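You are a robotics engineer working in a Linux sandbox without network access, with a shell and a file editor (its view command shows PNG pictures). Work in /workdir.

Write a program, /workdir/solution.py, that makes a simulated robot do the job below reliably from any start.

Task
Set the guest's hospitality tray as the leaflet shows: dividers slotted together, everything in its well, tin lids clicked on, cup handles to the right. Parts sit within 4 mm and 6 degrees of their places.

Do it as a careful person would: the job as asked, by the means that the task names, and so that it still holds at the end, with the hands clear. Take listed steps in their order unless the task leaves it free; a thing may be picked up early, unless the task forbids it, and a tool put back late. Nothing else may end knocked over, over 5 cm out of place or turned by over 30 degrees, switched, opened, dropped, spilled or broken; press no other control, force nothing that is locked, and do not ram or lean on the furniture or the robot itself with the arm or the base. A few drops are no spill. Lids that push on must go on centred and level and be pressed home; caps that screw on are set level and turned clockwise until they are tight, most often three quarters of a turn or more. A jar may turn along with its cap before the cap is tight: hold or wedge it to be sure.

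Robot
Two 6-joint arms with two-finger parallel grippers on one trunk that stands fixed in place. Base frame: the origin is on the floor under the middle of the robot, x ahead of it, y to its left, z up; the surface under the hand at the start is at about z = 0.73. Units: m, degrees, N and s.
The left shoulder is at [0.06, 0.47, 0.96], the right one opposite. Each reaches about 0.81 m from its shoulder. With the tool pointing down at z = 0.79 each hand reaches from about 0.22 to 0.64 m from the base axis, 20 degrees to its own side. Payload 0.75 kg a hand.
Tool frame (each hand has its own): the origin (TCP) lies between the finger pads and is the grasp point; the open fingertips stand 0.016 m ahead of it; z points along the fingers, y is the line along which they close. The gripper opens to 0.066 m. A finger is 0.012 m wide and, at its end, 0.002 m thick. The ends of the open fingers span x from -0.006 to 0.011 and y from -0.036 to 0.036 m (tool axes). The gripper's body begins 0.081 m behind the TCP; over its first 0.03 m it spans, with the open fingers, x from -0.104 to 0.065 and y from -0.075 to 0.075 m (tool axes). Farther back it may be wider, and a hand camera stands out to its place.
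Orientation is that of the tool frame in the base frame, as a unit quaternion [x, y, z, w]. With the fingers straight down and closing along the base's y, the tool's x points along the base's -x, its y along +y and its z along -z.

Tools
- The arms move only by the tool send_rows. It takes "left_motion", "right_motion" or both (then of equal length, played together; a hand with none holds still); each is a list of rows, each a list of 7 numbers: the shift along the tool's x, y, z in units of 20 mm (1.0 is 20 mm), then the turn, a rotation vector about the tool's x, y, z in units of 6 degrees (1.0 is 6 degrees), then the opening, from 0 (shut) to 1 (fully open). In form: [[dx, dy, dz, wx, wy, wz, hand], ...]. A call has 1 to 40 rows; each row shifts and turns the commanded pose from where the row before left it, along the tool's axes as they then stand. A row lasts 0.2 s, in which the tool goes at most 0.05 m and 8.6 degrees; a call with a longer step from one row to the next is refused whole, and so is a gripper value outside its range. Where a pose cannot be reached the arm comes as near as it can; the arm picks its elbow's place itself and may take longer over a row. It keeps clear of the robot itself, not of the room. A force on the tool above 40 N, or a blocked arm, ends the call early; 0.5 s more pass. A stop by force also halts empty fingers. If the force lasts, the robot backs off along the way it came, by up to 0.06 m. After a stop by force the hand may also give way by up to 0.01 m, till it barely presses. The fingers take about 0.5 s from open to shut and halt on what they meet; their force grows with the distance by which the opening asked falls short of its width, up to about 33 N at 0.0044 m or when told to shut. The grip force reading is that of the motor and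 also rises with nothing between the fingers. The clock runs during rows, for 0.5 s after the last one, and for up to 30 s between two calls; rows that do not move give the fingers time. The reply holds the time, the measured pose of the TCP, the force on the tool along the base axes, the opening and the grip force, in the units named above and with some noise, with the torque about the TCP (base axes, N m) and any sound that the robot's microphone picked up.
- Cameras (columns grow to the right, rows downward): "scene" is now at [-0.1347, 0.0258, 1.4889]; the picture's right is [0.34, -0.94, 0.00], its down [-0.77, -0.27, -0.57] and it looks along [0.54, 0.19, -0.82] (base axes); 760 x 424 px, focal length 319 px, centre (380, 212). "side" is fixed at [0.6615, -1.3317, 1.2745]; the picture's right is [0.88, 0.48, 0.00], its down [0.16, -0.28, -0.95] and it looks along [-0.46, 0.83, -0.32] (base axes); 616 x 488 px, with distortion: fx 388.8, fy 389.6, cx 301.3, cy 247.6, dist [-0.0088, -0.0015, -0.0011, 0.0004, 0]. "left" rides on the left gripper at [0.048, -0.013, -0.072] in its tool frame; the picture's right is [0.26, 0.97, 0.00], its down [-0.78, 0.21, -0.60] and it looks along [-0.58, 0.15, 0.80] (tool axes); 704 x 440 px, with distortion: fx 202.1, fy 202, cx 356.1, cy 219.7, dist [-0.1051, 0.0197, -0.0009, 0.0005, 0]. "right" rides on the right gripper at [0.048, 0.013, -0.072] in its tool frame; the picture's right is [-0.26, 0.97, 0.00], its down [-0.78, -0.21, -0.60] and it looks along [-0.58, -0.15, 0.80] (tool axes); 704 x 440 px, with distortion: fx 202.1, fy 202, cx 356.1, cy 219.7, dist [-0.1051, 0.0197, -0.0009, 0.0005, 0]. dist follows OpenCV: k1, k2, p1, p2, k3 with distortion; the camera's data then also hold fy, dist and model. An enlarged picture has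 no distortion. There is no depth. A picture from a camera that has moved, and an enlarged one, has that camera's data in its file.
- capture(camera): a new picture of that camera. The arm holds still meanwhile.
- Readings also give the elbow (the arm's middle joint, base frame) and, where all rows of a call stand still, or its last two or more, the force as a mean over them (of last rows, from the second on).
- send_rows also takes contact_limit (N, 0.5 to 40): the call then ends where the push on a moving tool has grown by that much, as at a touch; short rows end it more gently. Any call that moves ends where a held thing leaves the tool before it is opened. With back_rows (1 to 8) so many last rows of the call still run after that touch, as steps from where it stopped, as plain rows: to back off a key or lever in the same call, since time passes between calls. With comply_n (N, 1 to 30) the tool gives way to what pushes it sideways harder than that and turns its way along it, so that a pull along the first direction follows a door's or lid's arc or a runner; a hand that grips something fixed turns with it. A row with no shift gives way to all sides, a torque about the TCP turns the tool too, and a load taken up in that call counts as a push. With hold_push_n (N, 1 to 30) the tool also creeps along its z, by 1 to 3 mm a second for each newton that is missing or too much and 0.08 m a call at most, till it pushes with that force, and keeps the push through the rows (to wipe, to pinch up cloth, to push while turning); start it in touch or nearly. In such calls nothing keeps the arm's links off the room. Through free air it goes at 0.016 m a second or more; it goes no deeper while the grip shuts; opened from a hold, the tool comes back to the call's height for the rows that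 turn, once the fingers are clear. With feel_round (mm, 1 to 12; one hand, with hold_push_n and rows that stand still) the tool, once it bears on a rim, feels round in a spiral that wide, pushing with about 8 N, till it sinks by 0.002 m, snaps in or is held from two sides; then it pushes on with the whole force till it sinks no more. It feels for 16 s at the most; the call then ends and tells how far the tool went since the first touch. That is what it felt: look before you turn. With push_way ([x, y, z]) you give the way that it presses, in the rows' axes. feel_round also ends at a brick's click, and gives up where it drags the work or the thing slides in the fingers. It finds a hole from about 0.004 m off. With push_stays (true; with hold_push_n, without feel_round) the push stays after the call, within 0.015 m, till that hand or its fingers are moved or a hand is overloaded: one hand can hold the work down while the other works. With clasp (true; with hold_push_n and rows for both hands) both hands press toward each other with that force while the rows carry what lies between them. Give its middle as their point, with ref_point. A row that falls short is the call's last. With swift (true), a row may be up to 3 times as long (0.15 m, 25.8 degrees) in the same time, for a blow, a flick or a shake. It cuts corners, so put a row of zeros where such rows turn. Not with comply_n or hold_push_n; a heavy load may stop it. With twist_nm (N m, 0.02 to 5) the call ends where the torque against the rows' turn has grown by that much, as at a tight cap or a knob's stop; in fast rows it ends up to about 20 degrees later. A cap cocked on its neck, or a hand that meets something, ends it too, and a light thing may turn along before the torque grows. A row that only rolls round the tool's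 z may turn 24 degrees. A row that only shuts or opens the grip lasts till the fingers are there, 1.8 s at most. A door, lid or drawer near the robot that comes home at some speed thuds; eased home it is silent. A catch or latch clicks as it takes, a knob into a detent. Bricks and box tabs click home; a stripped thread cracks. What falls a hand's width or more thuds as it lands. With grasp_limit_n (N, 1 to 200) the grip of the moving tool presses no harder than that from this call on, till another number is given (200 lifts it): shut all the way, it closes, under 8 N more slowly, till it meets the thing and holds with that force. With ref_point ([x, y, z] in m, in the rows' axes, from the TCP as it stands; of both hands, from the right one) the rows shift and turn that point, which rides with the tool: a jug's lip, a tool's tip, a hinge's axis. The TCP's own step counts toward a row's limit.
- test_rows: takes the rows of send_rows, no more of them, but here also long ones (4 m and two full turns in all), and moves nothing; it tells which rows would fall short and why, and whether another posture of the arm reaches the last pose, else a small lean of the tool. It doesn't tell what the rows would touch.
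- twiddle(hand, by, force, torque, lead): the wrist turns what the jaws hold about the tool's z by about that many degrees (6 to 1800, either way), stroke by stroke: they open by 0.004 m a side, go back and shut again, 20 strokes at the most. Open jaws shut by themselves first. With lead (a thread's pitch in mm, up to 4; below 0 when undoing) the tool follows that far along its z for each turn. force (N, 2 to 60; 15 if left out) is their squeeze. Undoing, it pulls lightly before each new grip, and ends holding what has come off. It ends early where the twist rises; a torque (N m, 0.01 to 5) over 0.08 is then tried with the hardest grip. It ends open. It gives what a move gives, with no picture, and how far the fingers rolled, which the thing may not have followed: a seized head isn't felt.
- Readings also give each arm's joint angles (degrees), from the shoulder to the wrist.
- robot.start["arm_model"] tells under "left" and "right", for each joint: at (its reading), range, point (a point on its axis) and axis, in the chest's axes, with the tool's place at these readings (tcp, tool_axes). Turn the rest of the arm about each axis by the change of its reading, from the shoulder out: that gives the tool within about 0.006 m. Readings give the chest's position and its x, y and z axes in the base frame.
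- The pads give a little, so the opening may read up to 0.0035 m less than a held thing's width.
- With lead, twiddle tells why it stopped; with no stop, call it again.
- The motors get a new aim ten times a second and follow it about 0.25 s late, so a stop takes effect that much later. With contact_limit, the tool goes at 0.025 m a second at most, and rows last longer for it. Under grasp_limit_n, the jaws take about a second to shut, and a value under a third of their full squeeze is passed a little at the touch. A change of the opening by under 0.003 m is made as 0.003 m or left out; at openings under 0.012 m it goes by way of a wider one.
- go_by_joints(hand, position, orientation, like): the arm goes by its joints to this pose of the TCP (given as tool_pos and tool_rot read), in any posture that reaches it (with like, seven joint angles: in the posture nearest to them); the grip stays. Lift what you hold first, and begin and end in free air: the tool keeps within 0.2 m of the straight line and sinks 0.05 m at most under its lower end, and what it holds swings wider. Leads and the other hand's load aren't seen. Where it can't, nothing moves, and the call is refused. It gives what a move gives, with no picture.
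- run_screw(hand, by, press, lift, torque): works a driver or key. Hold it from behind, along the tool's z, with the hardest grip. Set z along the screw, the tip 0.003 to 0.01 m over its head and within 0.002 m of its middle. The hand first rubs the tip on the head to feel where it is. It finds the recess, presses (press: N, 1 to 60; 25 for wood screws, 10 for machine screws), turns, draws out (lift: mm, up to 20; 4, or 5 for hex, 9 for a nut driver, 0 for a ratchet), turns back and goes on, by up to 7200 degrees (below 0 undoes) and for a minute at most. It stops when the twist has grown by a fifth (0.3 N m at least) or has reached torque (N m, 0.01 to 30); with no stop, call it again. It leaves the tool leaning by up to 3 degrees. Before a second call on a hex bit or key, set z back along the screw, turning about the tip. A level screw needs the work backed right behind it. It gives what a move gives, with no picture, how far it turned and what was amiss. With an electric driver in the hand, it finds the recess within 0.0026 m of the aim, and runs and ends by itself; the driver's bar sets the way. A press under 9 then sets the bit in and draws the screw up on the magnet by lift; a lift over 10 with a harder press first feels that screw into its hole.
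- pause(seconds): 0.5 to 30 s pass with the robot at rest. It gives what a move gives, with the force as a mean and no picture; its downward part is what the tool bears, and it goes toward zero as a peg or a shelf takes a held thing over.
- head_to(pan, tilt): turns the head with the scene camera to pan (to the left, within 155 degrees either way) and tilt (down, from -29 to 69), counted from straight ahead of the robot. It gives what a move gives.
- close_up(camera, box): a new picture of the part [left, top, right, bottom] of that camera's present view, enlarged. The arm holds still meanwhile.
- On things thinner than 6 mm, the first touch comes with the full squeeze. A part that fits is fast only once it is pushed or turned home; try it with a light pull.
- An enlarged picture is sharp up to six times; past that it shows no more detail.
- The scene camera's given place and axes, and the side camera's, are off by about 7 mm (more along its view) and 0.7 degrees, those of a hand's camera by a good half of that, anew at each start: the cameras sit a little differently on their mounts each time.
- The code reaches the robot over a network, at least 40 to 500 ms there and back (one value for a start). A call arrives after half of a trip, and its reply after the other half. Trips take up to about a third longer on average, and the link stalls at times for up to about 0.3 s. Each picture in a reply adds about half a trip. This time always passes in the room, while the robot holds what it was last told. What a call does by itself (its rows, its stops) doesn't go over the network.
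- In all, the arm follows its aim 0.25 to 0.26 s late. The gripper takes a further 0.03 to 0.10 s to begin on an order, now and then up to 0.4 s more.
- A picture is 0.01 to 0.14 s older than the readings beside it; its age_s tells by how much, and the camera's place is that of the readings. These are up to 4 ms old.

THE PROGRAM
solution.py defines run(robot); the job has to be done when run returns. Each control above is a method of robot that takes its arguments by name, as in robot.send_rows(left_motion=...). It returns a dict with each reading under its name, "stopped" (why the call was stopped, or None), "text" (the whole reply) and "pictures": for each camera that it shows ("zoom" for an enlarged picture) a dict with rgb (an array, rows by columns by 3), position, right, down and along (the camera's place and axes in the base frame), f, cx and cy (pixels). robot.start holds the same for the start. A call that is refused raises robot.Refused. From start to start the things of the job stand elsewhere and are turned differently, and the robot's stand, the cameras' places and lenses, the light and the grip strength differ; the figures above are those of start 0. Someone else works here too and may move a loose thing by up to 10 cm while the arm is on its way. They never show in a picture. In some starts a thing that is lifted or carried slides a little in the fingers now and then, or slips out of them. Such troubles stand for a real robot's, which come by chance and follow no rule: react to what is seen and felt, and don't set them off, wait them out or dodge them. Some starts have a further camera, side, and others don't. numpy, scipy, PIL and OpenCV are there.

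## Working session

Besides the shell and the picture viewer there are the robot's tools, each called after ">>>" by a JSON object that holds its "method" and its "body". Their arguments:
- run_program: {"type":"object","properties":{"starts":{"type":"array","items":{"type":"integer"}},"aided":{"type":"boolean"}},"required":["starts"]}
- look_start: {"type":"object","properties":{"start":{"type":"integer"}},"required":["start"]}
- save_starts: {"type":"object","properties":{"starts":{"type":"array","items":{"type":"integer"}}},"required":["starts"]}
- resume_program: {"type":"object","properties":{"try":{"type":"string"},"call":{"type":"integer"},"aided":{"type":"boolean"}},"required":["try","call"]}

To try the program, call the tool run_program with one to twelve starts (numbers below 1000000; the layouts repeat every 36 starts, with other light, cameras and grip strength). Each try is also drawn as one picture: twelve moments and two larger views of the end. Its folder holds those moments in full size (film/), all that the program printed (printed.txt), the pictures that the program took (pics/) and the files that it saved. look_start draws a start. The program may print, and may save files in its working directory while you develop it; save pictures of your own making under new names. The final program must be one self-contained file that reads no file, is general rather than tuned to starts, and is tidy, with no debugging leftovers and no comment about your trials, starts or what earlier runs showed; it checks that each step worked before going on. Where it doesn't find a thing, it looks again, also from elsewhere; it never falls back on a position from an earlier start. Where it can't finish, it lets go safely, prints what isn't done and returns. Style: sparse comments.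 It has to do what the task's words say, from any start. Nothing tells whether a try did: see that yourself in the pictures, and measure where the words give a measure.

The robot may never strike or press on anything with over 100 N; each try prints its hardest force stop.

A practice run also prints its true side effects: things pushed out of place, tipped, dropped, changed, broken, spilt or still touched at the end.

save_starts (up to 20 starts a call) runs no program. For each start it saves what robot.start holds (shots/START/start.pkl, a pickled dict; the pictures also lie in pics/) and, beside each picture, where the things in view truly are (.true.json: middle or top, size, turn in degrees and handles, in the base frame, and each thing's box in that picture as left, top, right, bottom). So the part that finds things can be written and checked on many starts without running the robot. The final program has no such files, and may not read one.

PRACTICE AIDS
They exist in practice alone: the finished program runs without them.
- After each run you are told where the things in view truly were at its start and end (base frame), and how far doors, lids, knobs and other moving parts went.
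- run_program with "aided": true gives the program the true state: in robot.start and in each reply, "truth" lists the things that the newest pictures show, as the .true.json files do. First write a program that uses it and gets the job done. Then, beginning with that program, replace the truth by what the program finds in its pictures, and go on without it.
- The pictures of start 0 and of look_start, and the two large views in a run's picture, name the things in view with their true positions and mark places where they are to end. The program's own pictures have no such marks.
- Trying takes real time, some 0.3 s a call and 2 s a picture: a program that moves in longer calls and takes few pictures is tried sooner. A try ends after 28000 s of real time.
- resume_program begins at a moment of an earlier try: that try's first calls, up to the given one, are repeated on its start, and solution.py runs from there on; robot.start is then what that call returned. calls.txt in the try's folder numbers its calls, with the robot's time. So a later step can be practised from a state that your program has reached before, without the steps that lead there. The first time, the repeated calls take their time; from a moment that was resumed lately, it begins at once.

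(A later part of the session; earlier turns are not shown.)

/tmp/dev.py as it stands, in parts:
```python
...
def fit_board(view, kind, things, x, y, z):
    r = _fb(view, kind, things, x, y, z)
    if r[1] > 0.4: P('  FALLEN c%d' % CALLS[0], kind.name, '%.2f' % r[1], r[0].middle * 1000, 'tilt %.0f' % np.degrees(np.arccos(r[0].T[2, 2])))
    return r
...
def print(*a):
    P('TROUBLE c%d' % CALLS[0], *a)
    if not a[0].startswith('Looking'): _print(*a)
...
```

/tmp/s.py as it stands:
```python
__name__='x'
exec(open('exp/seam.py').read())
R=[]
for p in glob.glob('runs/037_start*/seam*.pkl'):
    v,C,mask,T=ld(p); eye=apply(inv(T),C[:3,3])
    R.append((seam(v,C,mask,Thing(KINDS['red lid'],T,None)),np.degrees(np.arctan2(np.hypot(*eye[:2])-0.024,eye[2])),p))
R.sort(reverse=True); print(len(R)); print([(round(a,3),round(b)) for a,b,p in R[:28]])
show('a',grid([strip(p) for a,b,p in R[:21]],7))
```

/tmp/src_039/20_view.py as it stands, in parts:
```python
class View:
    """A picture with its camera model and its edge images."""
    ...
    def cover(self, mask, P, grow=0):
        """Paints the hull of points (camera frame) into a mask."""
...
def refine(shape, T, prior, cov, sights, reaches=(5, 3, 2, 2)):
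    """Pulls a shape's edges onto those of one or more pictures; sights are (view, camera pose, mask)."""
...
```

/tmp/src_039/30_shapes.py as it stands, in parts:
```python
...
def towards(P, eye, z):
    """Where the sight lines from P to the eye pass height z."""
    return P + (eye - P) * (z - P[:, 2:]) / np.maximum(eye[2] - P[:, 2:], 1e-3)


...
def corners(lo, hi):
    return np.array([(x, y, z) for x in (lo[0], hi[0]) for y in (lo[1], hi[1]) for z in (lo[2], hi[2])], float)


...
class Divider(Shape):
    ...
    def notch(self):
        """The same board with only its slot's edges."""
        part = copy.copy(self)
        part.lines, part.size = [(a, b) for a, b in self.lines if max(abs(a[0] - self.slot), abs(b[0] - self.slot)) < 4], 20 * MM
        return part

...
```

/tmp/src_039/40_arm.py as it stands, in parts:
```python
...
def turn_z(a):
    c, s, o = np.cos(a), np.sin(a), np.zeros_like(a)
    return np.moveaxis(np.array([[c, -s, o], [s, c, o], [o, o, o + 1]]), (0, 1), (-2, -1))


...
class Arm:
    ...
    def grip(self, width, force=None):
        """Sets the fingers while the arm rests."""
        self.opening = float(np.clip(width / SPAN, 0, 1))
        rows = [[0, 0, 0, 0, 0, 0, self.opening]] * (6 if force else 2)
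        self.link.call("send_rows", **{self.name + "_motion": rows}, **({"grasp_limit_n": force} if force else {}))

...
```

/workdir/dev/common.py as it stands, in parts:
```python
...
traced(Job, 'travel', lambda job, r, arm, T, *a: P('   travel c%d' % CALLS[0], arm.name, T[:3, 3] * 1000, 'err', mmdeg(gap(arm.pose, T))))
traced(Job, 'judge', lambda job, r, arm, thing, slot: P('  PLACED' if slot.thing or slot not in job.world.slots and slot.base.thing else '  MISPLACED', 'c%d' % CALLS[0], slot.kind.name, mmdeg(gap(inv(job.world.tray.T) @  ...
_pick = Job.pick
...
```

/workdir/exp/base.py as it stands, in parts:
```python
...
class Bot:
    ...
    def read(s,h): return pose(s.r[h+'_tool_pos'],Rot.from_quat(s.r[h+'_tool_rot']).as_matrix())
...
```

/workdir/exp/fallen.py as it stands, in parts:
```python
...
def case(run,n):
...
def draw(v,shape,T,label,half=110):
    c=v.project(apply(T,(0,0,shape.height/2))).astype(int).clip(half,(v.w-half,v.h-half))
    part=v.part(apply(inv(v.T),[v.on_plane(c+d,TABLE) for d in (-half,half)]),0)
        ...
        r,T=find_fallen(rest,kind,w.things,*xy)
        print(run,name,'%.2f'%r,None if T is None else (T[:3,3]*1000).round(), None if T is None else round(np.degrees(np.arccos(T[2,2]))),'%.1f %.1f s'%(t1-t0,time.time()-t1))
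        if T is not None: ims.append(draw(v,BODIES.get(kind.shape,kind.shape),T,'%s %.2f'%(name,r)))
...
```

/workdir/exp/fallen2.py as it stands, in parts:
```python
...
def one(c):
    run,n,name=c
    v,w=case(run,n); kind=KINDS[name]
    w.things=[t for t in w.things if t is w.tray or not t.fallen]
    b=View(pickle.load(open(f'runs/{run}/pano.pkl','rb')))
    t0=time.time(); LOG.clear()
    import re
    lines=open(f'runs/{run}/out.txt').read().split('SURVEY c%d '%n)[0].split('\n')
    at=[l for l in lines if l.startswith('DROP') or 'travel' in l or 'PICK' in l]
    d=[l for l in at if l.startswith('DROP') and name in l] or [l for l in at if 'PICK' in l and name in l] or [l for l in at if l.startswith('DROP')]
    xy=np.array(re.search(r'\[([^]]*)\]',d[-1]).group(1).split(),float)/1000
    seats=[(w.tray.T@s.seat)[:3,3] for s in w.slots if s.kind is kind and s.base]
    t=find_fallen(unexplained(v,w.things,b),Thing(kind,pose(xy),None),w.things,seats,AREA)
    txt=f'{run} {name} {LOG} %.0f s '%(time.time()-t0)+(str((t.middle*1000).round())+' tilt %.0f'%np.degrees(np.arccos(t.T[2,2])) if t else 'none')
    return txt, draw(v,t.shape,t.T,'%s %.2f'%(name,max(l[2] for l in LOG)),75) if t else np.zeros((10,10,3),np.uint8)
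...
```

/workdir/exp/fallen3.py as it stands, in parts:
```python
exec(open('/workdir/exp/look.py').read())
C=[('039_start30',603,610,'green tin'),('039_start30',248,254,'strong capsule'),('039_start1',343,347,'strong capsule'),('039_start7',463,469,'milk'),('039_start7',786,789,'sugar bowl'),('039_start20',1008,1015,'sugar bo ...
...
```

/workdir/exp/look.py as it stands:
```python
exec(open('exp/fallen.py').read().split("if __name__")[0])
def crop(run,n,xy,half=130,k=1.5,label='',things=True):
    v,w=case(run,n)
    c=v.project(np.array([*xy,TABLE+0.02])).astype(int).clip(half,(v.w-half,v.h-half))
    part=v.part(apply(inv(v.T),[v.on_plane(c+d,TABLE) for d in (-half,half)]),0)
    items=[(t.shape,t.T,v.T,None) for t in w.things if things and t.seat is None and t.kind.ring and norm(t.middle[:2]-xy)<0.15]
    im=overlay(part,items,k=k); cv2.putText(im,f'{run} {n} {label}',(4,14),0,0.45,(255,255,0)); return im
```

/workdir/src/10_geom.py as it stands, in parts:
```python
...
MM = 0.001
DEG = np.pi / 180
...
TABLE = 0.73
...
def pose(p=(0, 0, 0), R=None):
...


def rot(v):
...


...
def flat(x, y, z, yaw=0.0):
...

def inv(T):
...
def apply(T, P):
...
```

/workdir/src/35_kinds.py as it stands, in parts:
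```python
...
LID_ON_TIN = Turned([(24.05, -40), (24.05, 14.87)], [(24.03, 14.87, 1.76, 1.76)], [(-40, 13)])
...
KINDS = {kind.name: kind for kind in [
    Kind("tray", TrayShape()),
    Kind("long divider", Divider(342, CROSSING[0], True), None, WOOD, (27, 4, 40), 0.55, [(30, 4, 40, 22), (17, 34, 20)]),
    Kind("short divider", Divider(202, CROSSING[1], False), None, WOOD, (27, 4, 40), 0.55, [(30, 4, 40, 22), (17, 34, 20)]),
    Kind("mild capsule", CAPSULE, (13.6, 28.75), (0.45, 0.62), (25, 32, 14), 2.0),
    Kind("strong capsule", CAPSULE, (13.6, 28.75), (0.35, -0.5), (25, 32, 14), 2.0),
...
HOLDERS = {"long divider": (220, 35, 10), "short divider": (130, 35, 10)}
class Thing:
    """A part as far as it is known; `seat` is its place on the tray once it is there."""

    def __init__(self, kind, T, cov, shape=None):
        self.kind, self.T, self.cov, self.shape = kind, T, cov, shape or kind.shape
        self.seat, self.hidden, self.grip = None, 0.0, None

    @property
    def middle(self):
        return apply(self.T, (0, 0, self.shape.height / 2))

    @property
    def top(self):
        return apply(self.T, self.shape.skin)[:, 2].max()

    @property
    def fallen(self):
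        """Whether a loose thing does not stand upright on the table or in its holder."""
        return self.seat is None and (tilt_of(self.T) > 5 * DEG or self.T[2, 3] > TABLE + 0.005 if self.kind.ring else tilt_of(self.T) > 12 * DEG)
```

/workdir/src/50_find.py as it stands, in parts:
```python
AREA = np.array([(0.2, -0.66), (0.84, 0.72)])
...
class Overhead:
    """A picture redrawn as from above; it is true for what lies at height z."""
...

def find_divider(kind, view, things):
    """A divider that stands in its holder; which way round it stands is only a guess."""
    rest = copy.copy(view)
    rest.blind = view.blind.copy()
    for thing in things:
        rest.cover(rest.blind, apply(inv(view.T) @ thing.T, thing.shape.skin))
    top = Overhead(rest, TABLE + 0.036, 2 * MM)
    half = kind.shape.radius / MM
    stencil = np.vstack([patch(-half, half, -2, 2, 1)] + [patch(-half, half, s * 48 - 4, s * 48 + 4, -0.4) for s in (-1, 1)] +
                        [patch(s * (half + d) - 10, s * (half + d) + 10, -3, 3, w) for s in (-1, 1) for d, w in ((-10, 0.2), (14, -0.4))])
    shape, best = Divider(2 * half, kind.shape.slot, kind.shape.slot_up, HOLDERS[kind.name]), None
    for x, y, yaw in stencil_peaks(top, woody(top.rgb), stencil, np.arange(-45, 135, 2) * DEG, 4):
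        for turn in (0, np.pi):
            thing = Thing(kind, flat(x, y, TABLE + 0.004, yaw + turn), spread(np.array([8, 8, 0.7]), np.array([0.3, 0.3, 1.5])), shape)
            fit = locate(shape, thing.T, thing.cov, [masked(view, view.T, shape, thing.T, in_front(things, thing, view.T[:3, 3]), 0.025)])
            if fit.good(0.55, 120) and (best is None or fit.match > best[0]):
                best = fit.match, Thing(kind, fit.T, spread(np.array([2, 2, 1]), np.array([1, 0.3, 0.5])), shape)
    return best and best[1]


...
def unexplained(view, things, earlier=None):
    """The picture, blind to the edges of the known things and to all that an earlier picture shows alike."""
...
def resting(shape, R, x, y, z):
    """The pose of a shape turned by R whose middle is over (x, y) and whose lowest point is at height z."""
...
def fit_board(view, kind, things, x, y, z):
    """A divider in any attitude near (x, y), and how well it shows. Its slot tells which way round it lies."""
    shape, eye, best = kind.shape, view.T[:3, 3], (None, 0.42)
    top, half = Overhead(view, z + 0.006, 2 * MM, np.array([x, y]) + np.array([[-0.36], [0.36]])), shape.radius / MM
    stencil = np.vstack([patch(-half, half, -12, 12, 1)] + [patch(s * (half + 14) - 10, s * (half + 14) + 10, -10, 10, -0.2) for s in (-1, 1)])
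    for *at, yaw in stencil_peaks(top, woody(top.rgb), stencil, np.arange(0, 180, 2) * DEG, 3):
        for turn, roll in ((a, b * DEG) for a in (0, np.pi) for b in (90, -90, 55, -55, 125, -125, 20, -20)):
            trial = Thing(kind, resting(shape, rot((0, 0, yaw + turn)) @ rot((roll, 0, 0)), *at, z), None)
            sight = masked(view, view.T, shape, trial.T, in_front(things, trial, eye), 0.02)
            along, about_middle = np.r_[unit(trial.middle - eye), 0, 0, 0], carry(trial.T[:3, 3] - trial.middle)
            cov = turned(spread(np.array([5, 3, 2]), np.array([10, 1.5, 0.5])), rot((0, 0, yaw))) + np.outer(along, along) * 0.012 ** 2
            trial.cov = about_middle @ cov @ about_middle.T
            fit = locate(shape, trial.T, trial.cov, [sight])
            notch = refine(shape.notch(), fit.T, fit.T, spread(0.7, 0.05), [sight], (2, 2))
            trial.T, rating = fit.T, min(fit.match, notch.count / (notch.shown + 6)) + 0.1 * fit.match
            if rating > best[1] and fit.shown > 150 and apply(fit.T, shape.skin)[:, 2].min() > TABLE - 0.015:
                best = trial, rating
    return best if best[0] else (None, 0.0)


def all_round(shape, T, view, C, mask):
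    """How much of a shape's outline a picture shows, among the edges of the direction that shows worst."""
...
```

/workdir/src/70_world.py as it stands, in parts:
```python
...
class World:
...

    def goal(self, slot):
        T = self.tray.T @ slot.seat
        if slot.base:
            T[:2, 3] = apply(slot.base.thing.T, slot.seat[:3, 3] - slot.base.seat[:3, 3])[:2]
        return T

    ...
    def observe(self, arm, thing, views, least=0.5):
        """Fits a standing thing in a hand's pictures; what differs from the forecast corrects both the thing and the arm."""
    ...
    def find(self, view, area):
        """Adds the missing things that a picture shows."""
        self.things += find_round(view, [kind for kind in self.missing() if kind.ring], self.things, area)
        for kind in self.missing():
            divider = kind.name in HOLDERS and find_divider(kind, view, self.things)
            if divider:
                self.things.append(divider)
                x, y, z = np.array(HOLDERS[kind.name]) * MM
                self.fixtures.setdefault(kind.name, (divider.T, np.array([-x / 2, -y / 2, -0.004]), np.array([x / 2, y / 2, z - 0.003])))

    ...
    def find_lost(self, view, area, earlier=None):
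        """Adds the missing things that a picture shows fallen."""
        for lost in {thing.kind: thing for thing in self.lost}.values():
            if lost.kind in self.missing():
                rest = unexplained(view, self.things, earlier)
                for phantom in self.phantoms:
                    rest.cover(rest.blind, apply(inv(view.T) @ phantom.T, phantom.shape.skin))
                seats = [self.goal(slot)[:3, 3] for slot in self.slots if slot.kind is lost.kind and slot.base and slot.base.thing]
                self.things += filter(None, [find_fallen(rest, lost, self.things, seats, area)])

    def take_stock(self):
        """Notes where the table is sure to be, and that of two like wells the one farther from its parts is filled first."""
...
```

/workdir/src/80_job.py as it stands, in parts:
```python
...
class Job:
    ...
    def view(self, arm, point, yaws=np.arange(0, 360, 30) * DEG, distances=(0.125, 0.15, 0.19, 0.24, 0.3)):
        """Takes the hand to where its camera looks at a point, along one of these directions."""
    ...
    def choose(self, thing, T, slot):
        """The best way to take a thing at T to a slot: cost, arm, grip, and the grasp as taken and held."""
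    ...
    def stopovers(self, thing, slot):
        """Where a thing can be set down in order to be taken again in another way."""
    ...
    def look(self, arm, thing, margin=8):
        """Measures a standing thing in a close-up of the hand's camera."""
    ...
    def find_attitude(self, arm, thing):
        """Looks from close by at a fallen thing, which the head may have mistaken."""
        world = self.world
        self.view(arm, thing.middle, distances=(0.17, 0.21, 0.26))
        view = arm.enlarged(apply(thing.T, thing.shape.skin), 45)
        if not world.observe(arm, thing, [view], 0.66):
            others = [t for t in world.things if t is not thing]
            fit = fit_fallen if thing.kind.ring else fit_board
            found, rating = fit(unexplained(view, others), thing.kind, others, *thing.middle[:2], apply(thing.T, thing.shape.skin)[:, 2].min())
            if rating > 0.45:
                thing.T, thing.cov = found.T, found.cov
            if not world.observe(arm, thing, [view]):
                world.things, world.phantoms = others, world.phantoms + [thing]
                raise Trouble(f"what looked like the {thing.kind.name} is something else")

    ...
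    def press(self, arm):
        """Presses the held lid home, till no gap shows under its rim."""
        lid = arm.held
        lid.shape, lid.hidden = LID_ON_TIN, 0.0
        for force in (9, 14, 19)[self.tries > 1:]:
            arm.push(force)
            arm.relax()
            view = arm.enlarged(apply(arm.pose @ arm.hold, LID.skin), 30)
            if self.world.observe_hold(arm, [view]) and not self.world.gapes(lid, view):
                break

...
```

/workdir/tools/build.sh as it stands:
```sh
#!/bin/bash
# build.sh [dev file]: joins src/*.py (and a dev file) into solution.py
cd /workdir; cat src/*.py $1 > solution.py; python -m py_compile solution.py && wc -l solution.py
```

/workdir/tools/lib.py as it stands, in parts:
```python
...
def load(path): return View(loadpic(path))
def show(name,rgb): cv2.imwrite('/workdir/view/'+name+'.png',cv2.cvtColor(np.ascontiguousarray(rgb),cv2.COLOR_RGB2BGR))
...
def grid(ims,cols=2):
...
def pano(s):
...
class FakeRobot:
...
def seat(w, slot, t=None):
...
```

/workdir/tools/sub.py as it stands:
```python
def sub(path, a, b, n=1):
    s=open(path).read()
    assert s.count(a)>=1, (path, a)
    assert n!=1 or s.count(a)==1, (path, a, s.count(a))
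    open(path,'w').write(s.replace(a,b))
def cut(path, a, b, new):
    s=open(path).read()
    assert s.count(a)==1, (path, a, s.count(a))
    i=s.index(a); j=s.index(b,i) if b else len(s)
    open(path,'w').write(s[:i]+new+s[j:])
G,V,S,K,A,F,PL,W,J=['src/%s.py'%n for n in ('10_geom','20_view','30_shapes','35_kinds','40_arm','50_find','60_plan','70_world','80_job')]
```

View /workdir/view/a.png

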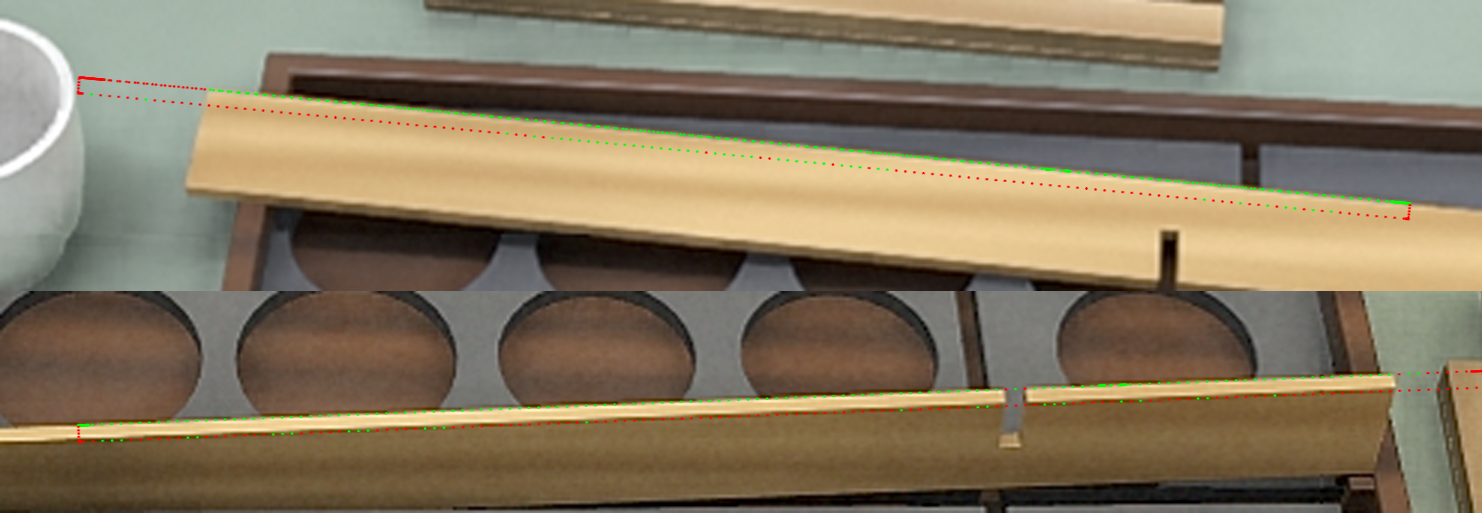

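```bash
cd /workdir && python - <<'E'
exec(open('tools/sub.py').read())
sub(F,'''def find_divider(kind, view, things):
    """A divider that stands in its holder; which way round it stands is only a guess."""
    rest = copy.copy(view)
    rest.blind = view.blind.copy()
    for thing in things:
        rest.cover(rest.blind, apply(inv(view.T) @ thing.T, thing.shape.skin))
    top = Overhead(rest, TABLE + 0.036, 2 * MM)
''','''def blind_to(view, bodies):
    """The picture, blind where the hulls of these sets of points show."""
    rest = copy.copy(view)
    rest.blind = view.blind.copy()
    for points in bodies:
        rest.cover(rest.blind, apply(inv(view.T), points))
    return rest


def find_divider(kind, view, things):
    """A divider that stands in its holder; which way round it stands is only a guess."""
    top = Overhead(blind_to(view, [thing.points for thing in things]), TABLE + 0.036, 2 * MM)
''')
sub(F,'''    rest = copy.copy(view)
    rest.blind = view.blind.copy()
    if earlier:''','''    rest = blind_to(view, [])
    if earlier:''')
sub(K,'''    @property
    def top(self):
        return apply(self.T, self.shape.skin)[:, 2].max()
''','''    @property
    def points(self):
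        return apply(self.T, self.shape.skin)

    @property
    def top(self):
        return self.points[:, 2].max()
''')
import re
for p in (W,J,F):
    s=open(p).read()
    s=re.sub(r'apply\(([a-z_.]+)\.T, \1\.shape\.skin\)',r'\1.points',s)
    open(p,'w').write(s)
sub(W,'''            divider = kind.name in HOLDERS and find_divider(kind, view, self.things)''','''            divider = kind.name in HOLDERS and find_divider(kind, blind_to(view, self.holders(kind.name)), self.things)''')
sub(W,'''    def goal(self, slot):''','''    def holders(self, but=None):
        return [apply(T, corners(lo, hi)) for name, (T, lo, hi) in self.fixtures.items() if name in HOLDERS and name != but]

    def goal(self, slot):''')
sub(W,'''                rest = unexplained(view, self.things, earlier)
                for phantom in self.phantoms:
                    rest.cover(rest.blind, apply(inv(view.T) @ phantom.T, phantom.shape.skin))
''','''                decoys = [phantom.points for phantom in self.phantoms] + self.holders() * (lost.kind.name in HOLDERS)
                rest = blind_to(unexplained(view, self.things, earlier), decoys)
''')
sub(F,'''for b in (90, -90, 55, -55, 125, -125, 20, -20)):''','''for b in (90, -90, 0)):''')
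sub(F,'''min(fit.match, notch.count / (notch.shown + 6)) + 0.1 * fit.match''','''min(all_round(shape, fit.T, *sight), notch.count / (notch.shown + 6)) + 0.1 * fit.match''')
sub(J,'''        lid.shape, lid.hidden = LID_ON_TIN, 0.0
        for force in (9, 14, 19)[self.tries > 1:]:''','''        lid.shape, lid.hidden = LID_ON_TIN, 0.0
        arm.grip(0, 40)
        for force in (9, 14, 19)[min(self.tries - 1, 2):]:''')
E
sed -i "s/P('  PLACED' if slot.thing or slot not in job.world.slots and slot.base.thing else/P('  PLACED' if slot.thing or slot not in job.world.slots and slot.base and slot.base.thing else/" dev/common.py
cat tools/lib.py | head -20; cat > exp/board.py <<'E'
exec(open('/workdir/exp/look.py').read())
ims=[]
CASES=[('040_start59',80,'long'),('041_start1',93,'long'),('041_start2',95,'long'),('041_start4',83,'long'),('041_start6',80,'long'),('041_start7',73,'long'),('041_start59',76,'long'),('041_start1',213,'short'),('041_start2',381,'short'),('041_start8',147,'short')]
for run,n,name in [CASES[int(i)] for i in sys.argv[2:]] or CASES:
    v,w=case(run,n); kind=KINDS[name+' divider']; w.things=[t for t in w.things if t.kind is not kind]
    b=View(pickle.load(open(f'runs/{run}/pano.pkl','rb')))
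    t0=time.time(); w.find(v,AREA); false=[t for t in w.things if t.kind is kind]
    w.lost=[Thing(kind,flat(0.45,-0.05,TABLE),None)]; w.find_lost(v,AREA,b)
    t=[t for t in w.things if t.kind is kind]
    print(run,name,'false' if false else '',t and (t[0].middle.round(3),round(np.degrees(np.arccos(t[0].T[2,2]))),t[0].points[[0,1,2,3,-4,-3,-2,-1],2].round(3)),'%.1f s'%(time.time()-t0))
    if not t: continue
    t=t[0]; ims.append(draw(v,t.shape,t.T,run,260)[200:580])
    if sys.argv[1]=='plan':
        job=Job(FakeRobot(int(run.split('start')[1]))); job.world=w; w.link=job.link; w.take_stock()
        slot=[s for s in w.slots if s.kind is kind][0]
        print('   direct %.1f'%job.choose(t,t.T,slot)[0],[((stop.seat[:2,3]*1000).round().tolist(),'%.1f %.1f'%(job.choose(t,t.T,stop)[0],job.choose(t,w.goal(stop),slot)[0])) for stop in job.stopovers(t,slot)])
show('a',cv2.resize(grid(ims,3),None,fx=0.7,fy=0.7,interpolation=cv2.INTER_AREA))
E
tools/build.sh; python exp/board.py plan
```

```text
import glob, json, pickle, sys
for f in sorted(glob.glob('/workdir/src/*.py')):
    exec(compile(open(f).read(), f, 'exec'), globals())
np.set_printoptions(precision=4, suppress=True, linewidth=200)
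def loadpic(path):
    p=json.load(open(path.replace('.png','.json')))
    p['rgb']=cv2.cvtColor(cv2.imread(path),cv2.COLOR_BGR2RGB)
    return p
def load(path): return View(loadpic(path))
def show(name,rgb): cv2.imwrite('/workdir/view/'+name+'.png',cv2.cvtColor(np.ascontiguousarray(rgb),cv2.COLOR_RGB2BGR))
def overlay(view,items,k=1.5,gamma=0.7,crop=None):
    im=cv2.resize((255*(view.rgb/255.)**gamma).astype(np.uint8),None,fx=k,fy=k,interpolation=cv2.INTER_CUBIC)
    for shape,T,C,mask in items:
        uv,n,J=sample(shape,T,view,C,mask,step_for(shape,T,view,C,3))
        if not len(uv): continue
        o,w=view.edges(uv,n,2)
        for p,a,b in zip(uv,o,w):
            cv2.circle(im,tuple(np.rint(((p+0.5)*k-0.5)*16).astype(int)),10,(0,255,0) if b>0 and abs(a)<1 else (255,0,0),-1,cv2.LINE_AA,4)
    if crop: im=im[int(crop[1]*k):int(crop[3]*k),int(crop[0]*k):int(crop[2]*k)]
    return im
2515 solution.py
040_start59 long  (array([ 0.573, -0.011,  0.756]), 104, array([0.765, 0.757, 0.769, 0.761, 0.751, 0.742, 0.754, 0.746])) 3.3 s
   direct 11.4 [([0.0, -89.0], '3.5 5.0'), ([-0.0, -123.0], 'inf inf'), ([0.0, 123.0], 'inf 5.3'), ([-0.0, 89.0], 'inf inf')]
041_start1 long  (array([0.43 , 0.008, 0.757]), 90, array([0.756, 0.756, 0.76 , 0.76 , 0.755, 0.755, 0.759, 0.759])) 3.4 s
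   direct 4.7 [([-60.0, -89.0], '0.5 inf'), ([-60.0, -123.0], '1.2 6.1'), ([0.0, -89.0], '0.5 inf'), ([-0.0, -123.0], '1.2 inf'), ([0.0, 123.0], '2.2 4.7'), ([-0.0, 89.0], 'inf inf'), ([60.0, -89.0], '0.5 inf'), ([60.0, -123.0], '1.4 8.4')]
041_start2 long  (array([ 0.448, -0.018,  0.757]), 91, array([0.76 , 0.759, 0.764, 0.763, 0.751, 0.751, 0.755, 0.755])) 3.5 s
   direct 4.6 [([0.0, -89.0], 'inf inf'), ([-0.0, -123.0], '1.2 5.4'), ([0.0, 123.0], '1.2 4.7'), ([-0.0, 89.0], '0.5 inf'), ([60.0, 123.0], '1.6 4.4'), ([60.0, 89.0], '0.5 inf')]
041_start4 long  (array([ 0.434, -0.078,  0.762]), 3, array([0.736, 0.769, 0.736, 0.77 , 0.755, 0.789, 0.755, 0.789])) 3.1 s
   direct 0.2 [([0.0, 14.0], '1.0 1.0')]
041_start6 long  (array([ 0.539, -0.021,  0.732]), 90, array([0.736, 0.736, 0.732, 0.732, 0.731, 0.731, 0.727, 0.727])) 2.8 s
   direct inf [([-60.0, 89.0], 'inf inf'), ([-60.0, 123.0], 'inf 5.5'), ([0.0, -123.0], 'inf 4.5'), ([0.0, -89.0], 'inf inf'), ([0.0, 89.0], 'inf inf'), ([0.0, 123.0], 'inf 5.4'), ([60.0, -123.0], 'inf 4.1'), ([60.0, -89.0], 'inf inf'), ([60.0, 89.0], 'inf inf'), ([60.0, 123.0], 'inf 5.7')]
041_start7 long  (array([ 0.532, -0.021,  0.757]), 90, array([0.753, 0.753, 0.757, 0.757, 0.757, 0.757, 0.761, 0.761])) 3.0 s
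   direct 4.2 [([0.0, -89.0], '1.8 4.5'), ([-0.0, -123.0], '6.2 inf'), ([0.0, 123.0], '3.8 4.9'), ([-0.0, 89.0], 'inf inf')]
041_start59 long  (array([ 0.53 , -0.009,  0.742]), 92, array([0.74 , 0.739, 0.744, 0.743, 0.741, 0.74 , 0.745, 0.744])) 2.8 s
   direct inf [([0.0, -89.0], 'inf 4.9'), ([-0.0, -123.0], 'inf inf'), ([0.0, 123.0], 'inf 5.3'), ([-0.0, 89.0], 'inf inf')]
041_start1 short  (array([ 0.447, -0.105,  0.754]), 97, array([0.757, 0.752, 0.753, 0.748, 0.759, 0.755, 0.755, 0.751])) 2.5 s
   direct inf [([-120.0, -123.0], 'inf 12.7'), ([-120.0, -89.0], 'inf inf'), ([-60.0, -123.0], '1.7 inf'), ([-60.0, -89.0], '1.8 inf'), ([-60.0, 89.0], 'inf inf'), ([-60.0, 123.0], 'inf 7.7'), ([0.0, -123.0], '1.7 9.7'), ([0.0, -89.0], '0.7 inf'), ([0.0, 89.0], 'inf inf'), ([0.0, 123.0], 'inf 6.4'), ([60.0, -123.0], '1.7 12.0'), ([60.0, -89.0], '0.7 inf'), ([60.0, 89.0], '2.6 inf'), ([60.0, 123.0], '3.5 5.3')]
041_start2 short  (array([0.456, 0.064, 0.737]), 91, array([0.728, 0.727, 0.732, 0.731, 0.744, 0.743, 0.748, 0.747])) 2.7 s
   direct inf [([-120.0, -89.0], 'inf inf'), ([-120.0, -123.0], 'inf 9.9'), ([-120.0, 123.0], 'inf 8.1'), ([-120.0, 89.0], 'inf inf'), ([-60.0, -89.0], 'inf inf'), ([-60.0, -123.0], 'inf inf'), ([-60.0, 123.0], '8.1 5.8'), ([-60.0, 89.0], '6.5 inf'), ([0.0, -89.0], 'inf inf'), ([-0.0, -123.0], 'inf inf'), ([0.0, 123.0], '5.4 4.9'), ([-0.0, 89.0], '6.5 inf'), ([60.0, -89.0], '8.3 inf'), ([60.0, -123.0], 'inf inf'), ([60.0, 123.0], '5.4 4.6'), ([60.0, 89.0], '6.5 inf')]
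041_start8 short  [] 2.8 s
```

View /workdir/view/a.png

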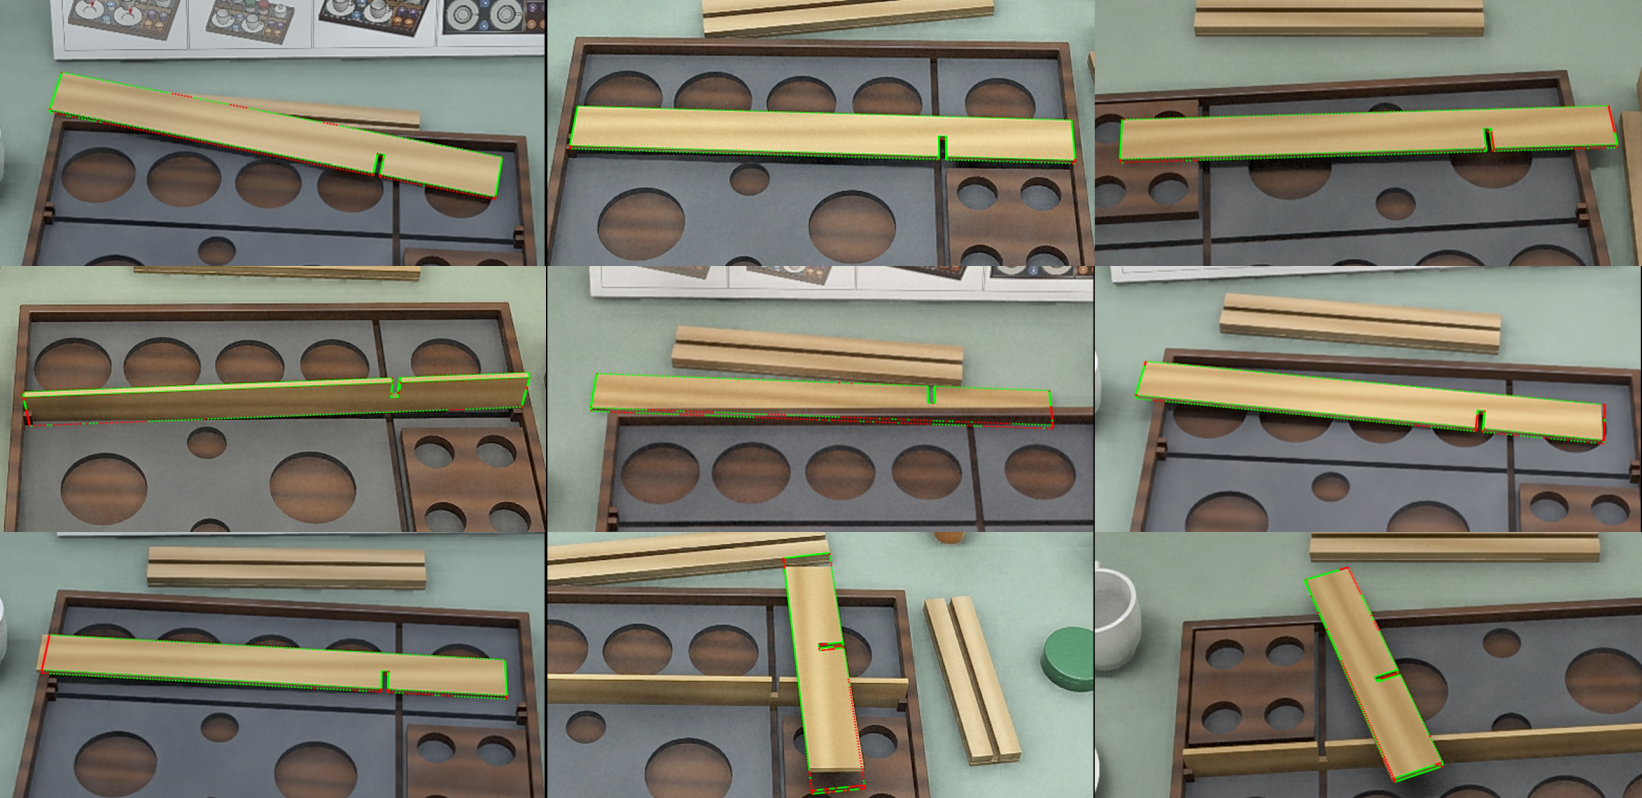

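```bash
cd /workdir && python - <<'E'
exec(open('tools/sub.py').read())
sub(F,'''        for turn, roll in ((a, b * DEG) for a in (0, np.pi) for b in (90, -90, 0)):
            trial = Thing(kind, resting(shape, rot((0, 0, yaw + turn)) @ rot((roll, 0, 0)), *at, z), None)
''','''        middle, way = towards(np.array([[*at, z + 0.006]]), eye, z + 0.02)[0], turn_z(yaw)
        for turn, pitch, roll in ((a, b / shape.size, c * DEG) for a in (0, np.pi) for b in (0, 0.028, -0.028) for c in (90, -90, 0)):
            R = way @ rot((0, pitch, 0)) @ rot((0, 0, turn)) @ rot((roll, 0, 0))
            trial = Thing(kind, pose(middle - R[:, 2] * shape.height / 2, R), None)
''')
sub(F,'''np.array([5, 3, 2]), np.array([10, 1.5, 0.5])), rot((0, 0, yaw))) + np.outer(along, along) * 0.012 ** 2''','''np.array([7, 3, 2]), np.array([8, 2.5, 1])), way) + np.outer(along, along) * 0.014 ** 2''')
sub(F,'''            if rating > best[1] and fit.shown > 150 and apply(fit.T, shape.skin)[:, 2].min() > TABLE - 0.015:''','''            if rating > best[1] and fit.shown > 150 and trial.points[:, 2].min() > TABLE - 0.01:''')
sub(F,'''            notch = refine(shape.notch(), fit.T''','''            fit = refine(shape, fit.T, fit.T, trial.cov, [sight], (7, 4, 2))
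            notch = refine(shape.notch(), fit.T''')
E
python exp/board.py no
```

```text
040_start59 long  (array([ 0.572, -0.01 ,  0.757]), 104, array([0.765, 0.756, 0.769, 0.76 , 0.754, 0.746, 0.758, 0.75 ])) 6.6 s
041_start1 long  (array([0.43 , 0.008, 0.757]), 90, array([0.755, 0.755, 0.759, 0.759, 0.755, 0.755, 0.759, 0.759])) 6.6 s
041_start2 long  (array([ 0.448, -0.017,  0.757]), 91, array([0.756, 0.755, 0.76 , 0.759, 0.755, 0.755, 0.759, 0.759])) 6.9 s
041_start4 long  (array([ 0.434, -0.078,  0.762]), 3, array([0.736, 0.77 , 0.736, 0.77 , 0.755, 0.789, 0.755, 0.789])) 6.7 s
041_start6 long  (array([ 0.539, -0.021,  0.731]), 90, array([0.734, 0.734, 0.73 , 0.73 , 0.733, 0.733, 0.729, 0.729])) 6.3 s
041_start7 long  (array([ 0.536, -0.022,  0.752]), 91, array([0.756, 0.755, 0.76 , 0.759, 0.744, 0.744, 0.748, 0.748])) 6.8 s
041_start59 long  (array([ 0.521, -0.008,  0.752]), 91, array([0.756, 0.756, 0.76 , 0.76 , 0.745, 0.744, 0.749, 0.748])) 6.6 s
041_start1 short  (array([ 0.443, -0.103,  0.763]), 90, array([0.781, 0.781, 0.777, 0.777, 0.749, 0.749, 0.745, 0.745])) 4.8 s
041_start2 short  (array([0.441, 0.062, 0.757]), 89, array([0.744, 0.744, 0.748, 0.748, 0.766, 0.767, 0.77 , 0.771])) 5.3 s
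041_start8 short  [] 5.2 s
```

View /workdir/view/a.png

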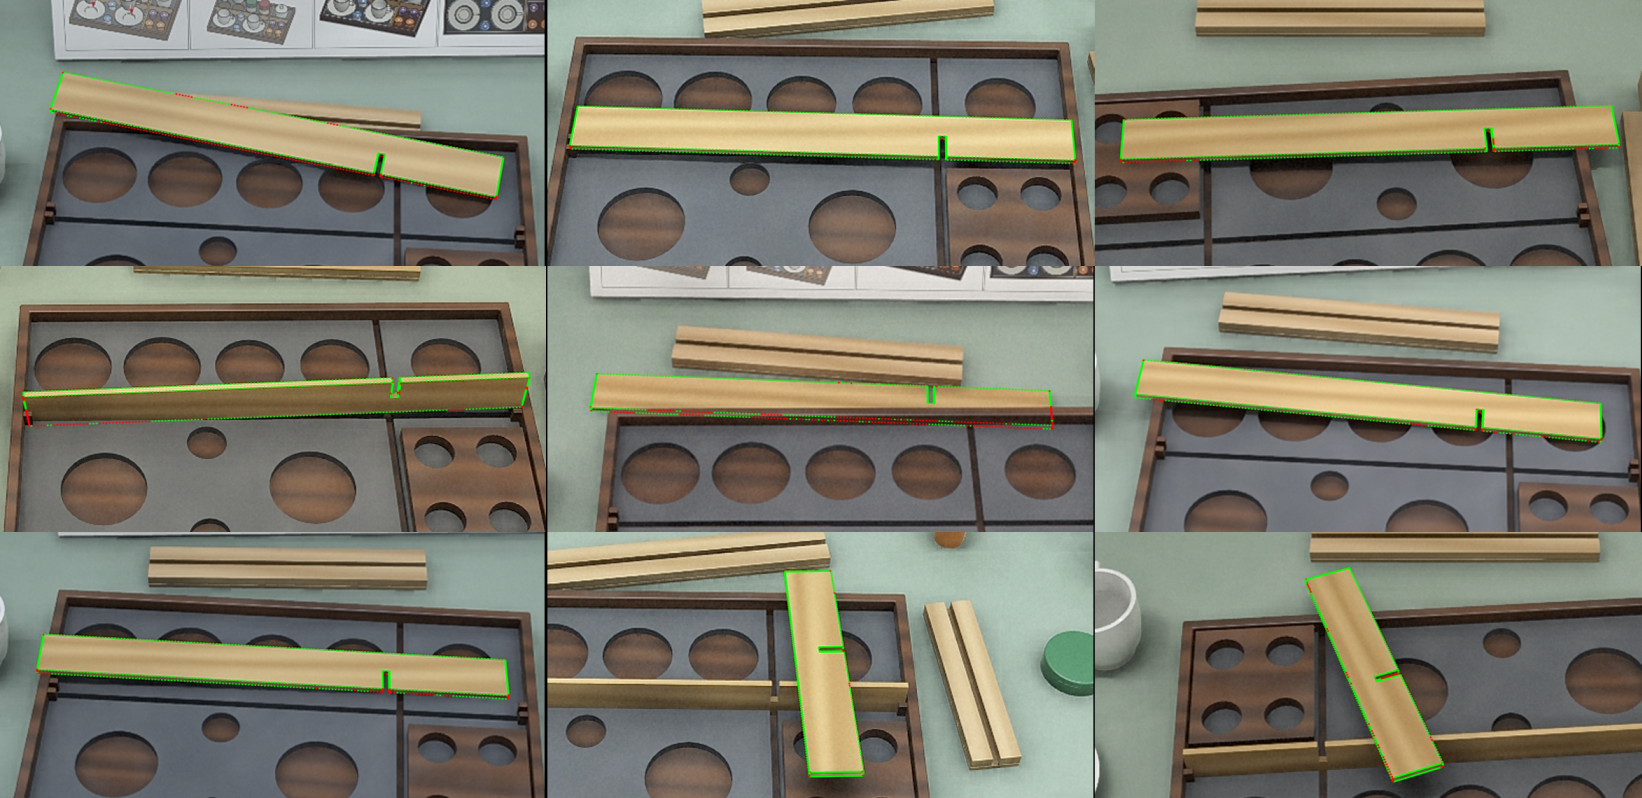

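```bash
cd /workdir && python - <<'E'
exec(open('tools/sub.py').read())
sub(F,'''min(all_round(shape, fit.T, *sight), notch.count / (notch.shown + 6)) + 0.1 * fit.match''','''0.7 * all_round(shape, fit.T, *sight) + 0.3 * notch.count / (notch.shown + 6)''')
sub(J,'''        if not world.observe(arm, thing, [view], 0.66):
            others''','''        if not (thing.kind.ring and world.observe(arm, thing, [view], 0.66)):
            others''')
sub(J,'''*thing.middle[:2], thing.points[:, 2].min())''','''*thing.middle[:2], thing.points[:, 2].min())''')
sub(F,'''towards(np.array([[*at, z + 0.006]]), eye, z + 0.02)[0]''','''towards(np.array([[*at, z + 0.006]]), eye, z + 0.016)[0]''')
E
python exp/board.py plan 6 7 8 9; grep -n "def towards" -A5 src/*.py
```

```text
041_start59 long  (array([ 0.521, -0.008,  0.752]), 91, array([0.756, 0.756, 0.76 , 0.76 , 0.745, 0.744, 0.749, 0.748])) 6.4 s
   direct 6.9 [([0.0, -89.0], '2.3 4.9'), ([-0.0, -123.0], 'inf inf'), ([0.0, 123.0], 'inf 5.3'), ([-0.0, 89.0], 'inf inf')]
041_start1 short  (array([ 0.443, -0.104,  0.763]), 90, array([0.781, 0.781, 0.777, 0.777, 0.749, 0.749, 0.745, 0.745])) 4.7 s
   direct 7.0 [([-120.0, -123.0], 'inf 12.7'), ([-120.0, -89.0], '1.4 inf'), ([-60.0, -123.0], '1.5 inf'), ([-60.0, -89.0], '0.9 inf'), ([-60.0, 89.0], 'inf inf'), ([-60.0, 123.0], '5.5 7.7'), ([0.0, -123.0], '1.2 9.7'), ([0.0, -89.0], '0.3 inf'), ([0.0, 89.0], 'inf inf'), ([0.0, 123.0], '2.5 6.4'), ([60.0, -123.0], '1.2 12.0'), ([60.0, -89.0], '0.3 inf'), ([60.0, 89.0], '3.0 inf'), ([60.0, 123.0], '1.5 5.3')]
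041_start2 short  (array([0.439, 0.062, 0.76 ]), 89, array([0.746, 0.747, 0.75 , 0.751, 0.769, 0.77 , 0.773, 0.774])) 4.8 s
   direct 5.2 [([-120.0, -89.0], 'inf inf'), ([-120.0, -123.0], '3.1 9.9'), ([-120.0, 123.0], '1.1 8.1'), ([-120.0, 89.0], '2.8 inf'), ([-60.0, -89.0], '3.5 inf'), ([-60.0, -123.0], '2.9 inf'), ([-60.0, 123.0], '0.5 5.8'), ([-60.0, 89.0], '1.0 inf'), ([0.0, -89.0], '1.3 inf'), ([-0.0, -123.0], '3.0 inf'), ([0.0, 123.0], '0.4 4.9'), ([-0.0, 89.0], '0.9 inf'), ([60.0, -89.0], '0.7 inf'), ([60.0, -123.0], '1.2 inf'), ([60.0, 123.0], '0.4 4.6'), ([60.0, 89.0], '0.9 inf')]
041_start8 short  [] 4.8 s
src/30_shapes.py:37:def towards(P, eye, z):
src/30_shapes.py-38-    """Where the sight lines from P to the eye pass height z."""
src/30_shapes.py-39-    return P + (eye - P) * (z - P[:, 2:]) / np.maximum(eye[2] - P[:, 2:], 1e-3)
src/30_shapes.py-40-
src/30_shapes.py-41-
src/30_shapes.py-42-def behind_box(P, eye, lo, hi):
```

```bash
cd /workdir && cat > /tmp/a.py <<'E'
exec(open('/workdir/exp/look.py').read())
run,n='041_start8',147
v,w=case(run,n); kind=KINDS['short divider']; w.things=[t for t in w.things if t.kind is not kind]
b=View(pickle.load(open(f'runs/{run}/pano.pkl','rb')))
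rest=blind_to(unexplained(v,w.things,b),w.holders())
_sp=stencil_peaks
def stencil_peaks(*a):
    r=_sp(*a); print(np.array(r)); return r
_ar=all_round
L=[]
def all_round(shape,T,*a):
    r=_ar(shape,T,*a); L.append((r,T)); return r
print(fit_board(rest,kind,w.things,0.45,-0.05,TABLE+0.012))
L.sort(key=lambda x:-x[0]); print([round(x[0],2) for x in L[:5]])
im=draw(v,kind.shape,L[0][1],'',230)
r2=copy.copy(v); r2.rgb=(v.rgb*(1-0.6*rest.blind[...,None])).astype(np.uint8)
show('a',np.hstack([im,draw(r2,kind.shape,L[0][1],'',230)]))
E
python /tmp/a.py
```

```text
[[ 0.438  -0.046   0.0349]
 [ 0.406  -0.048   0.1396]
 [ 0.446   0.004   1.4661]]
(None, 0.0)
[np.float64(0.25), np.float64(0.25), np.float64(0.23), np.float64(0.22), np.float64(0.21)]
```

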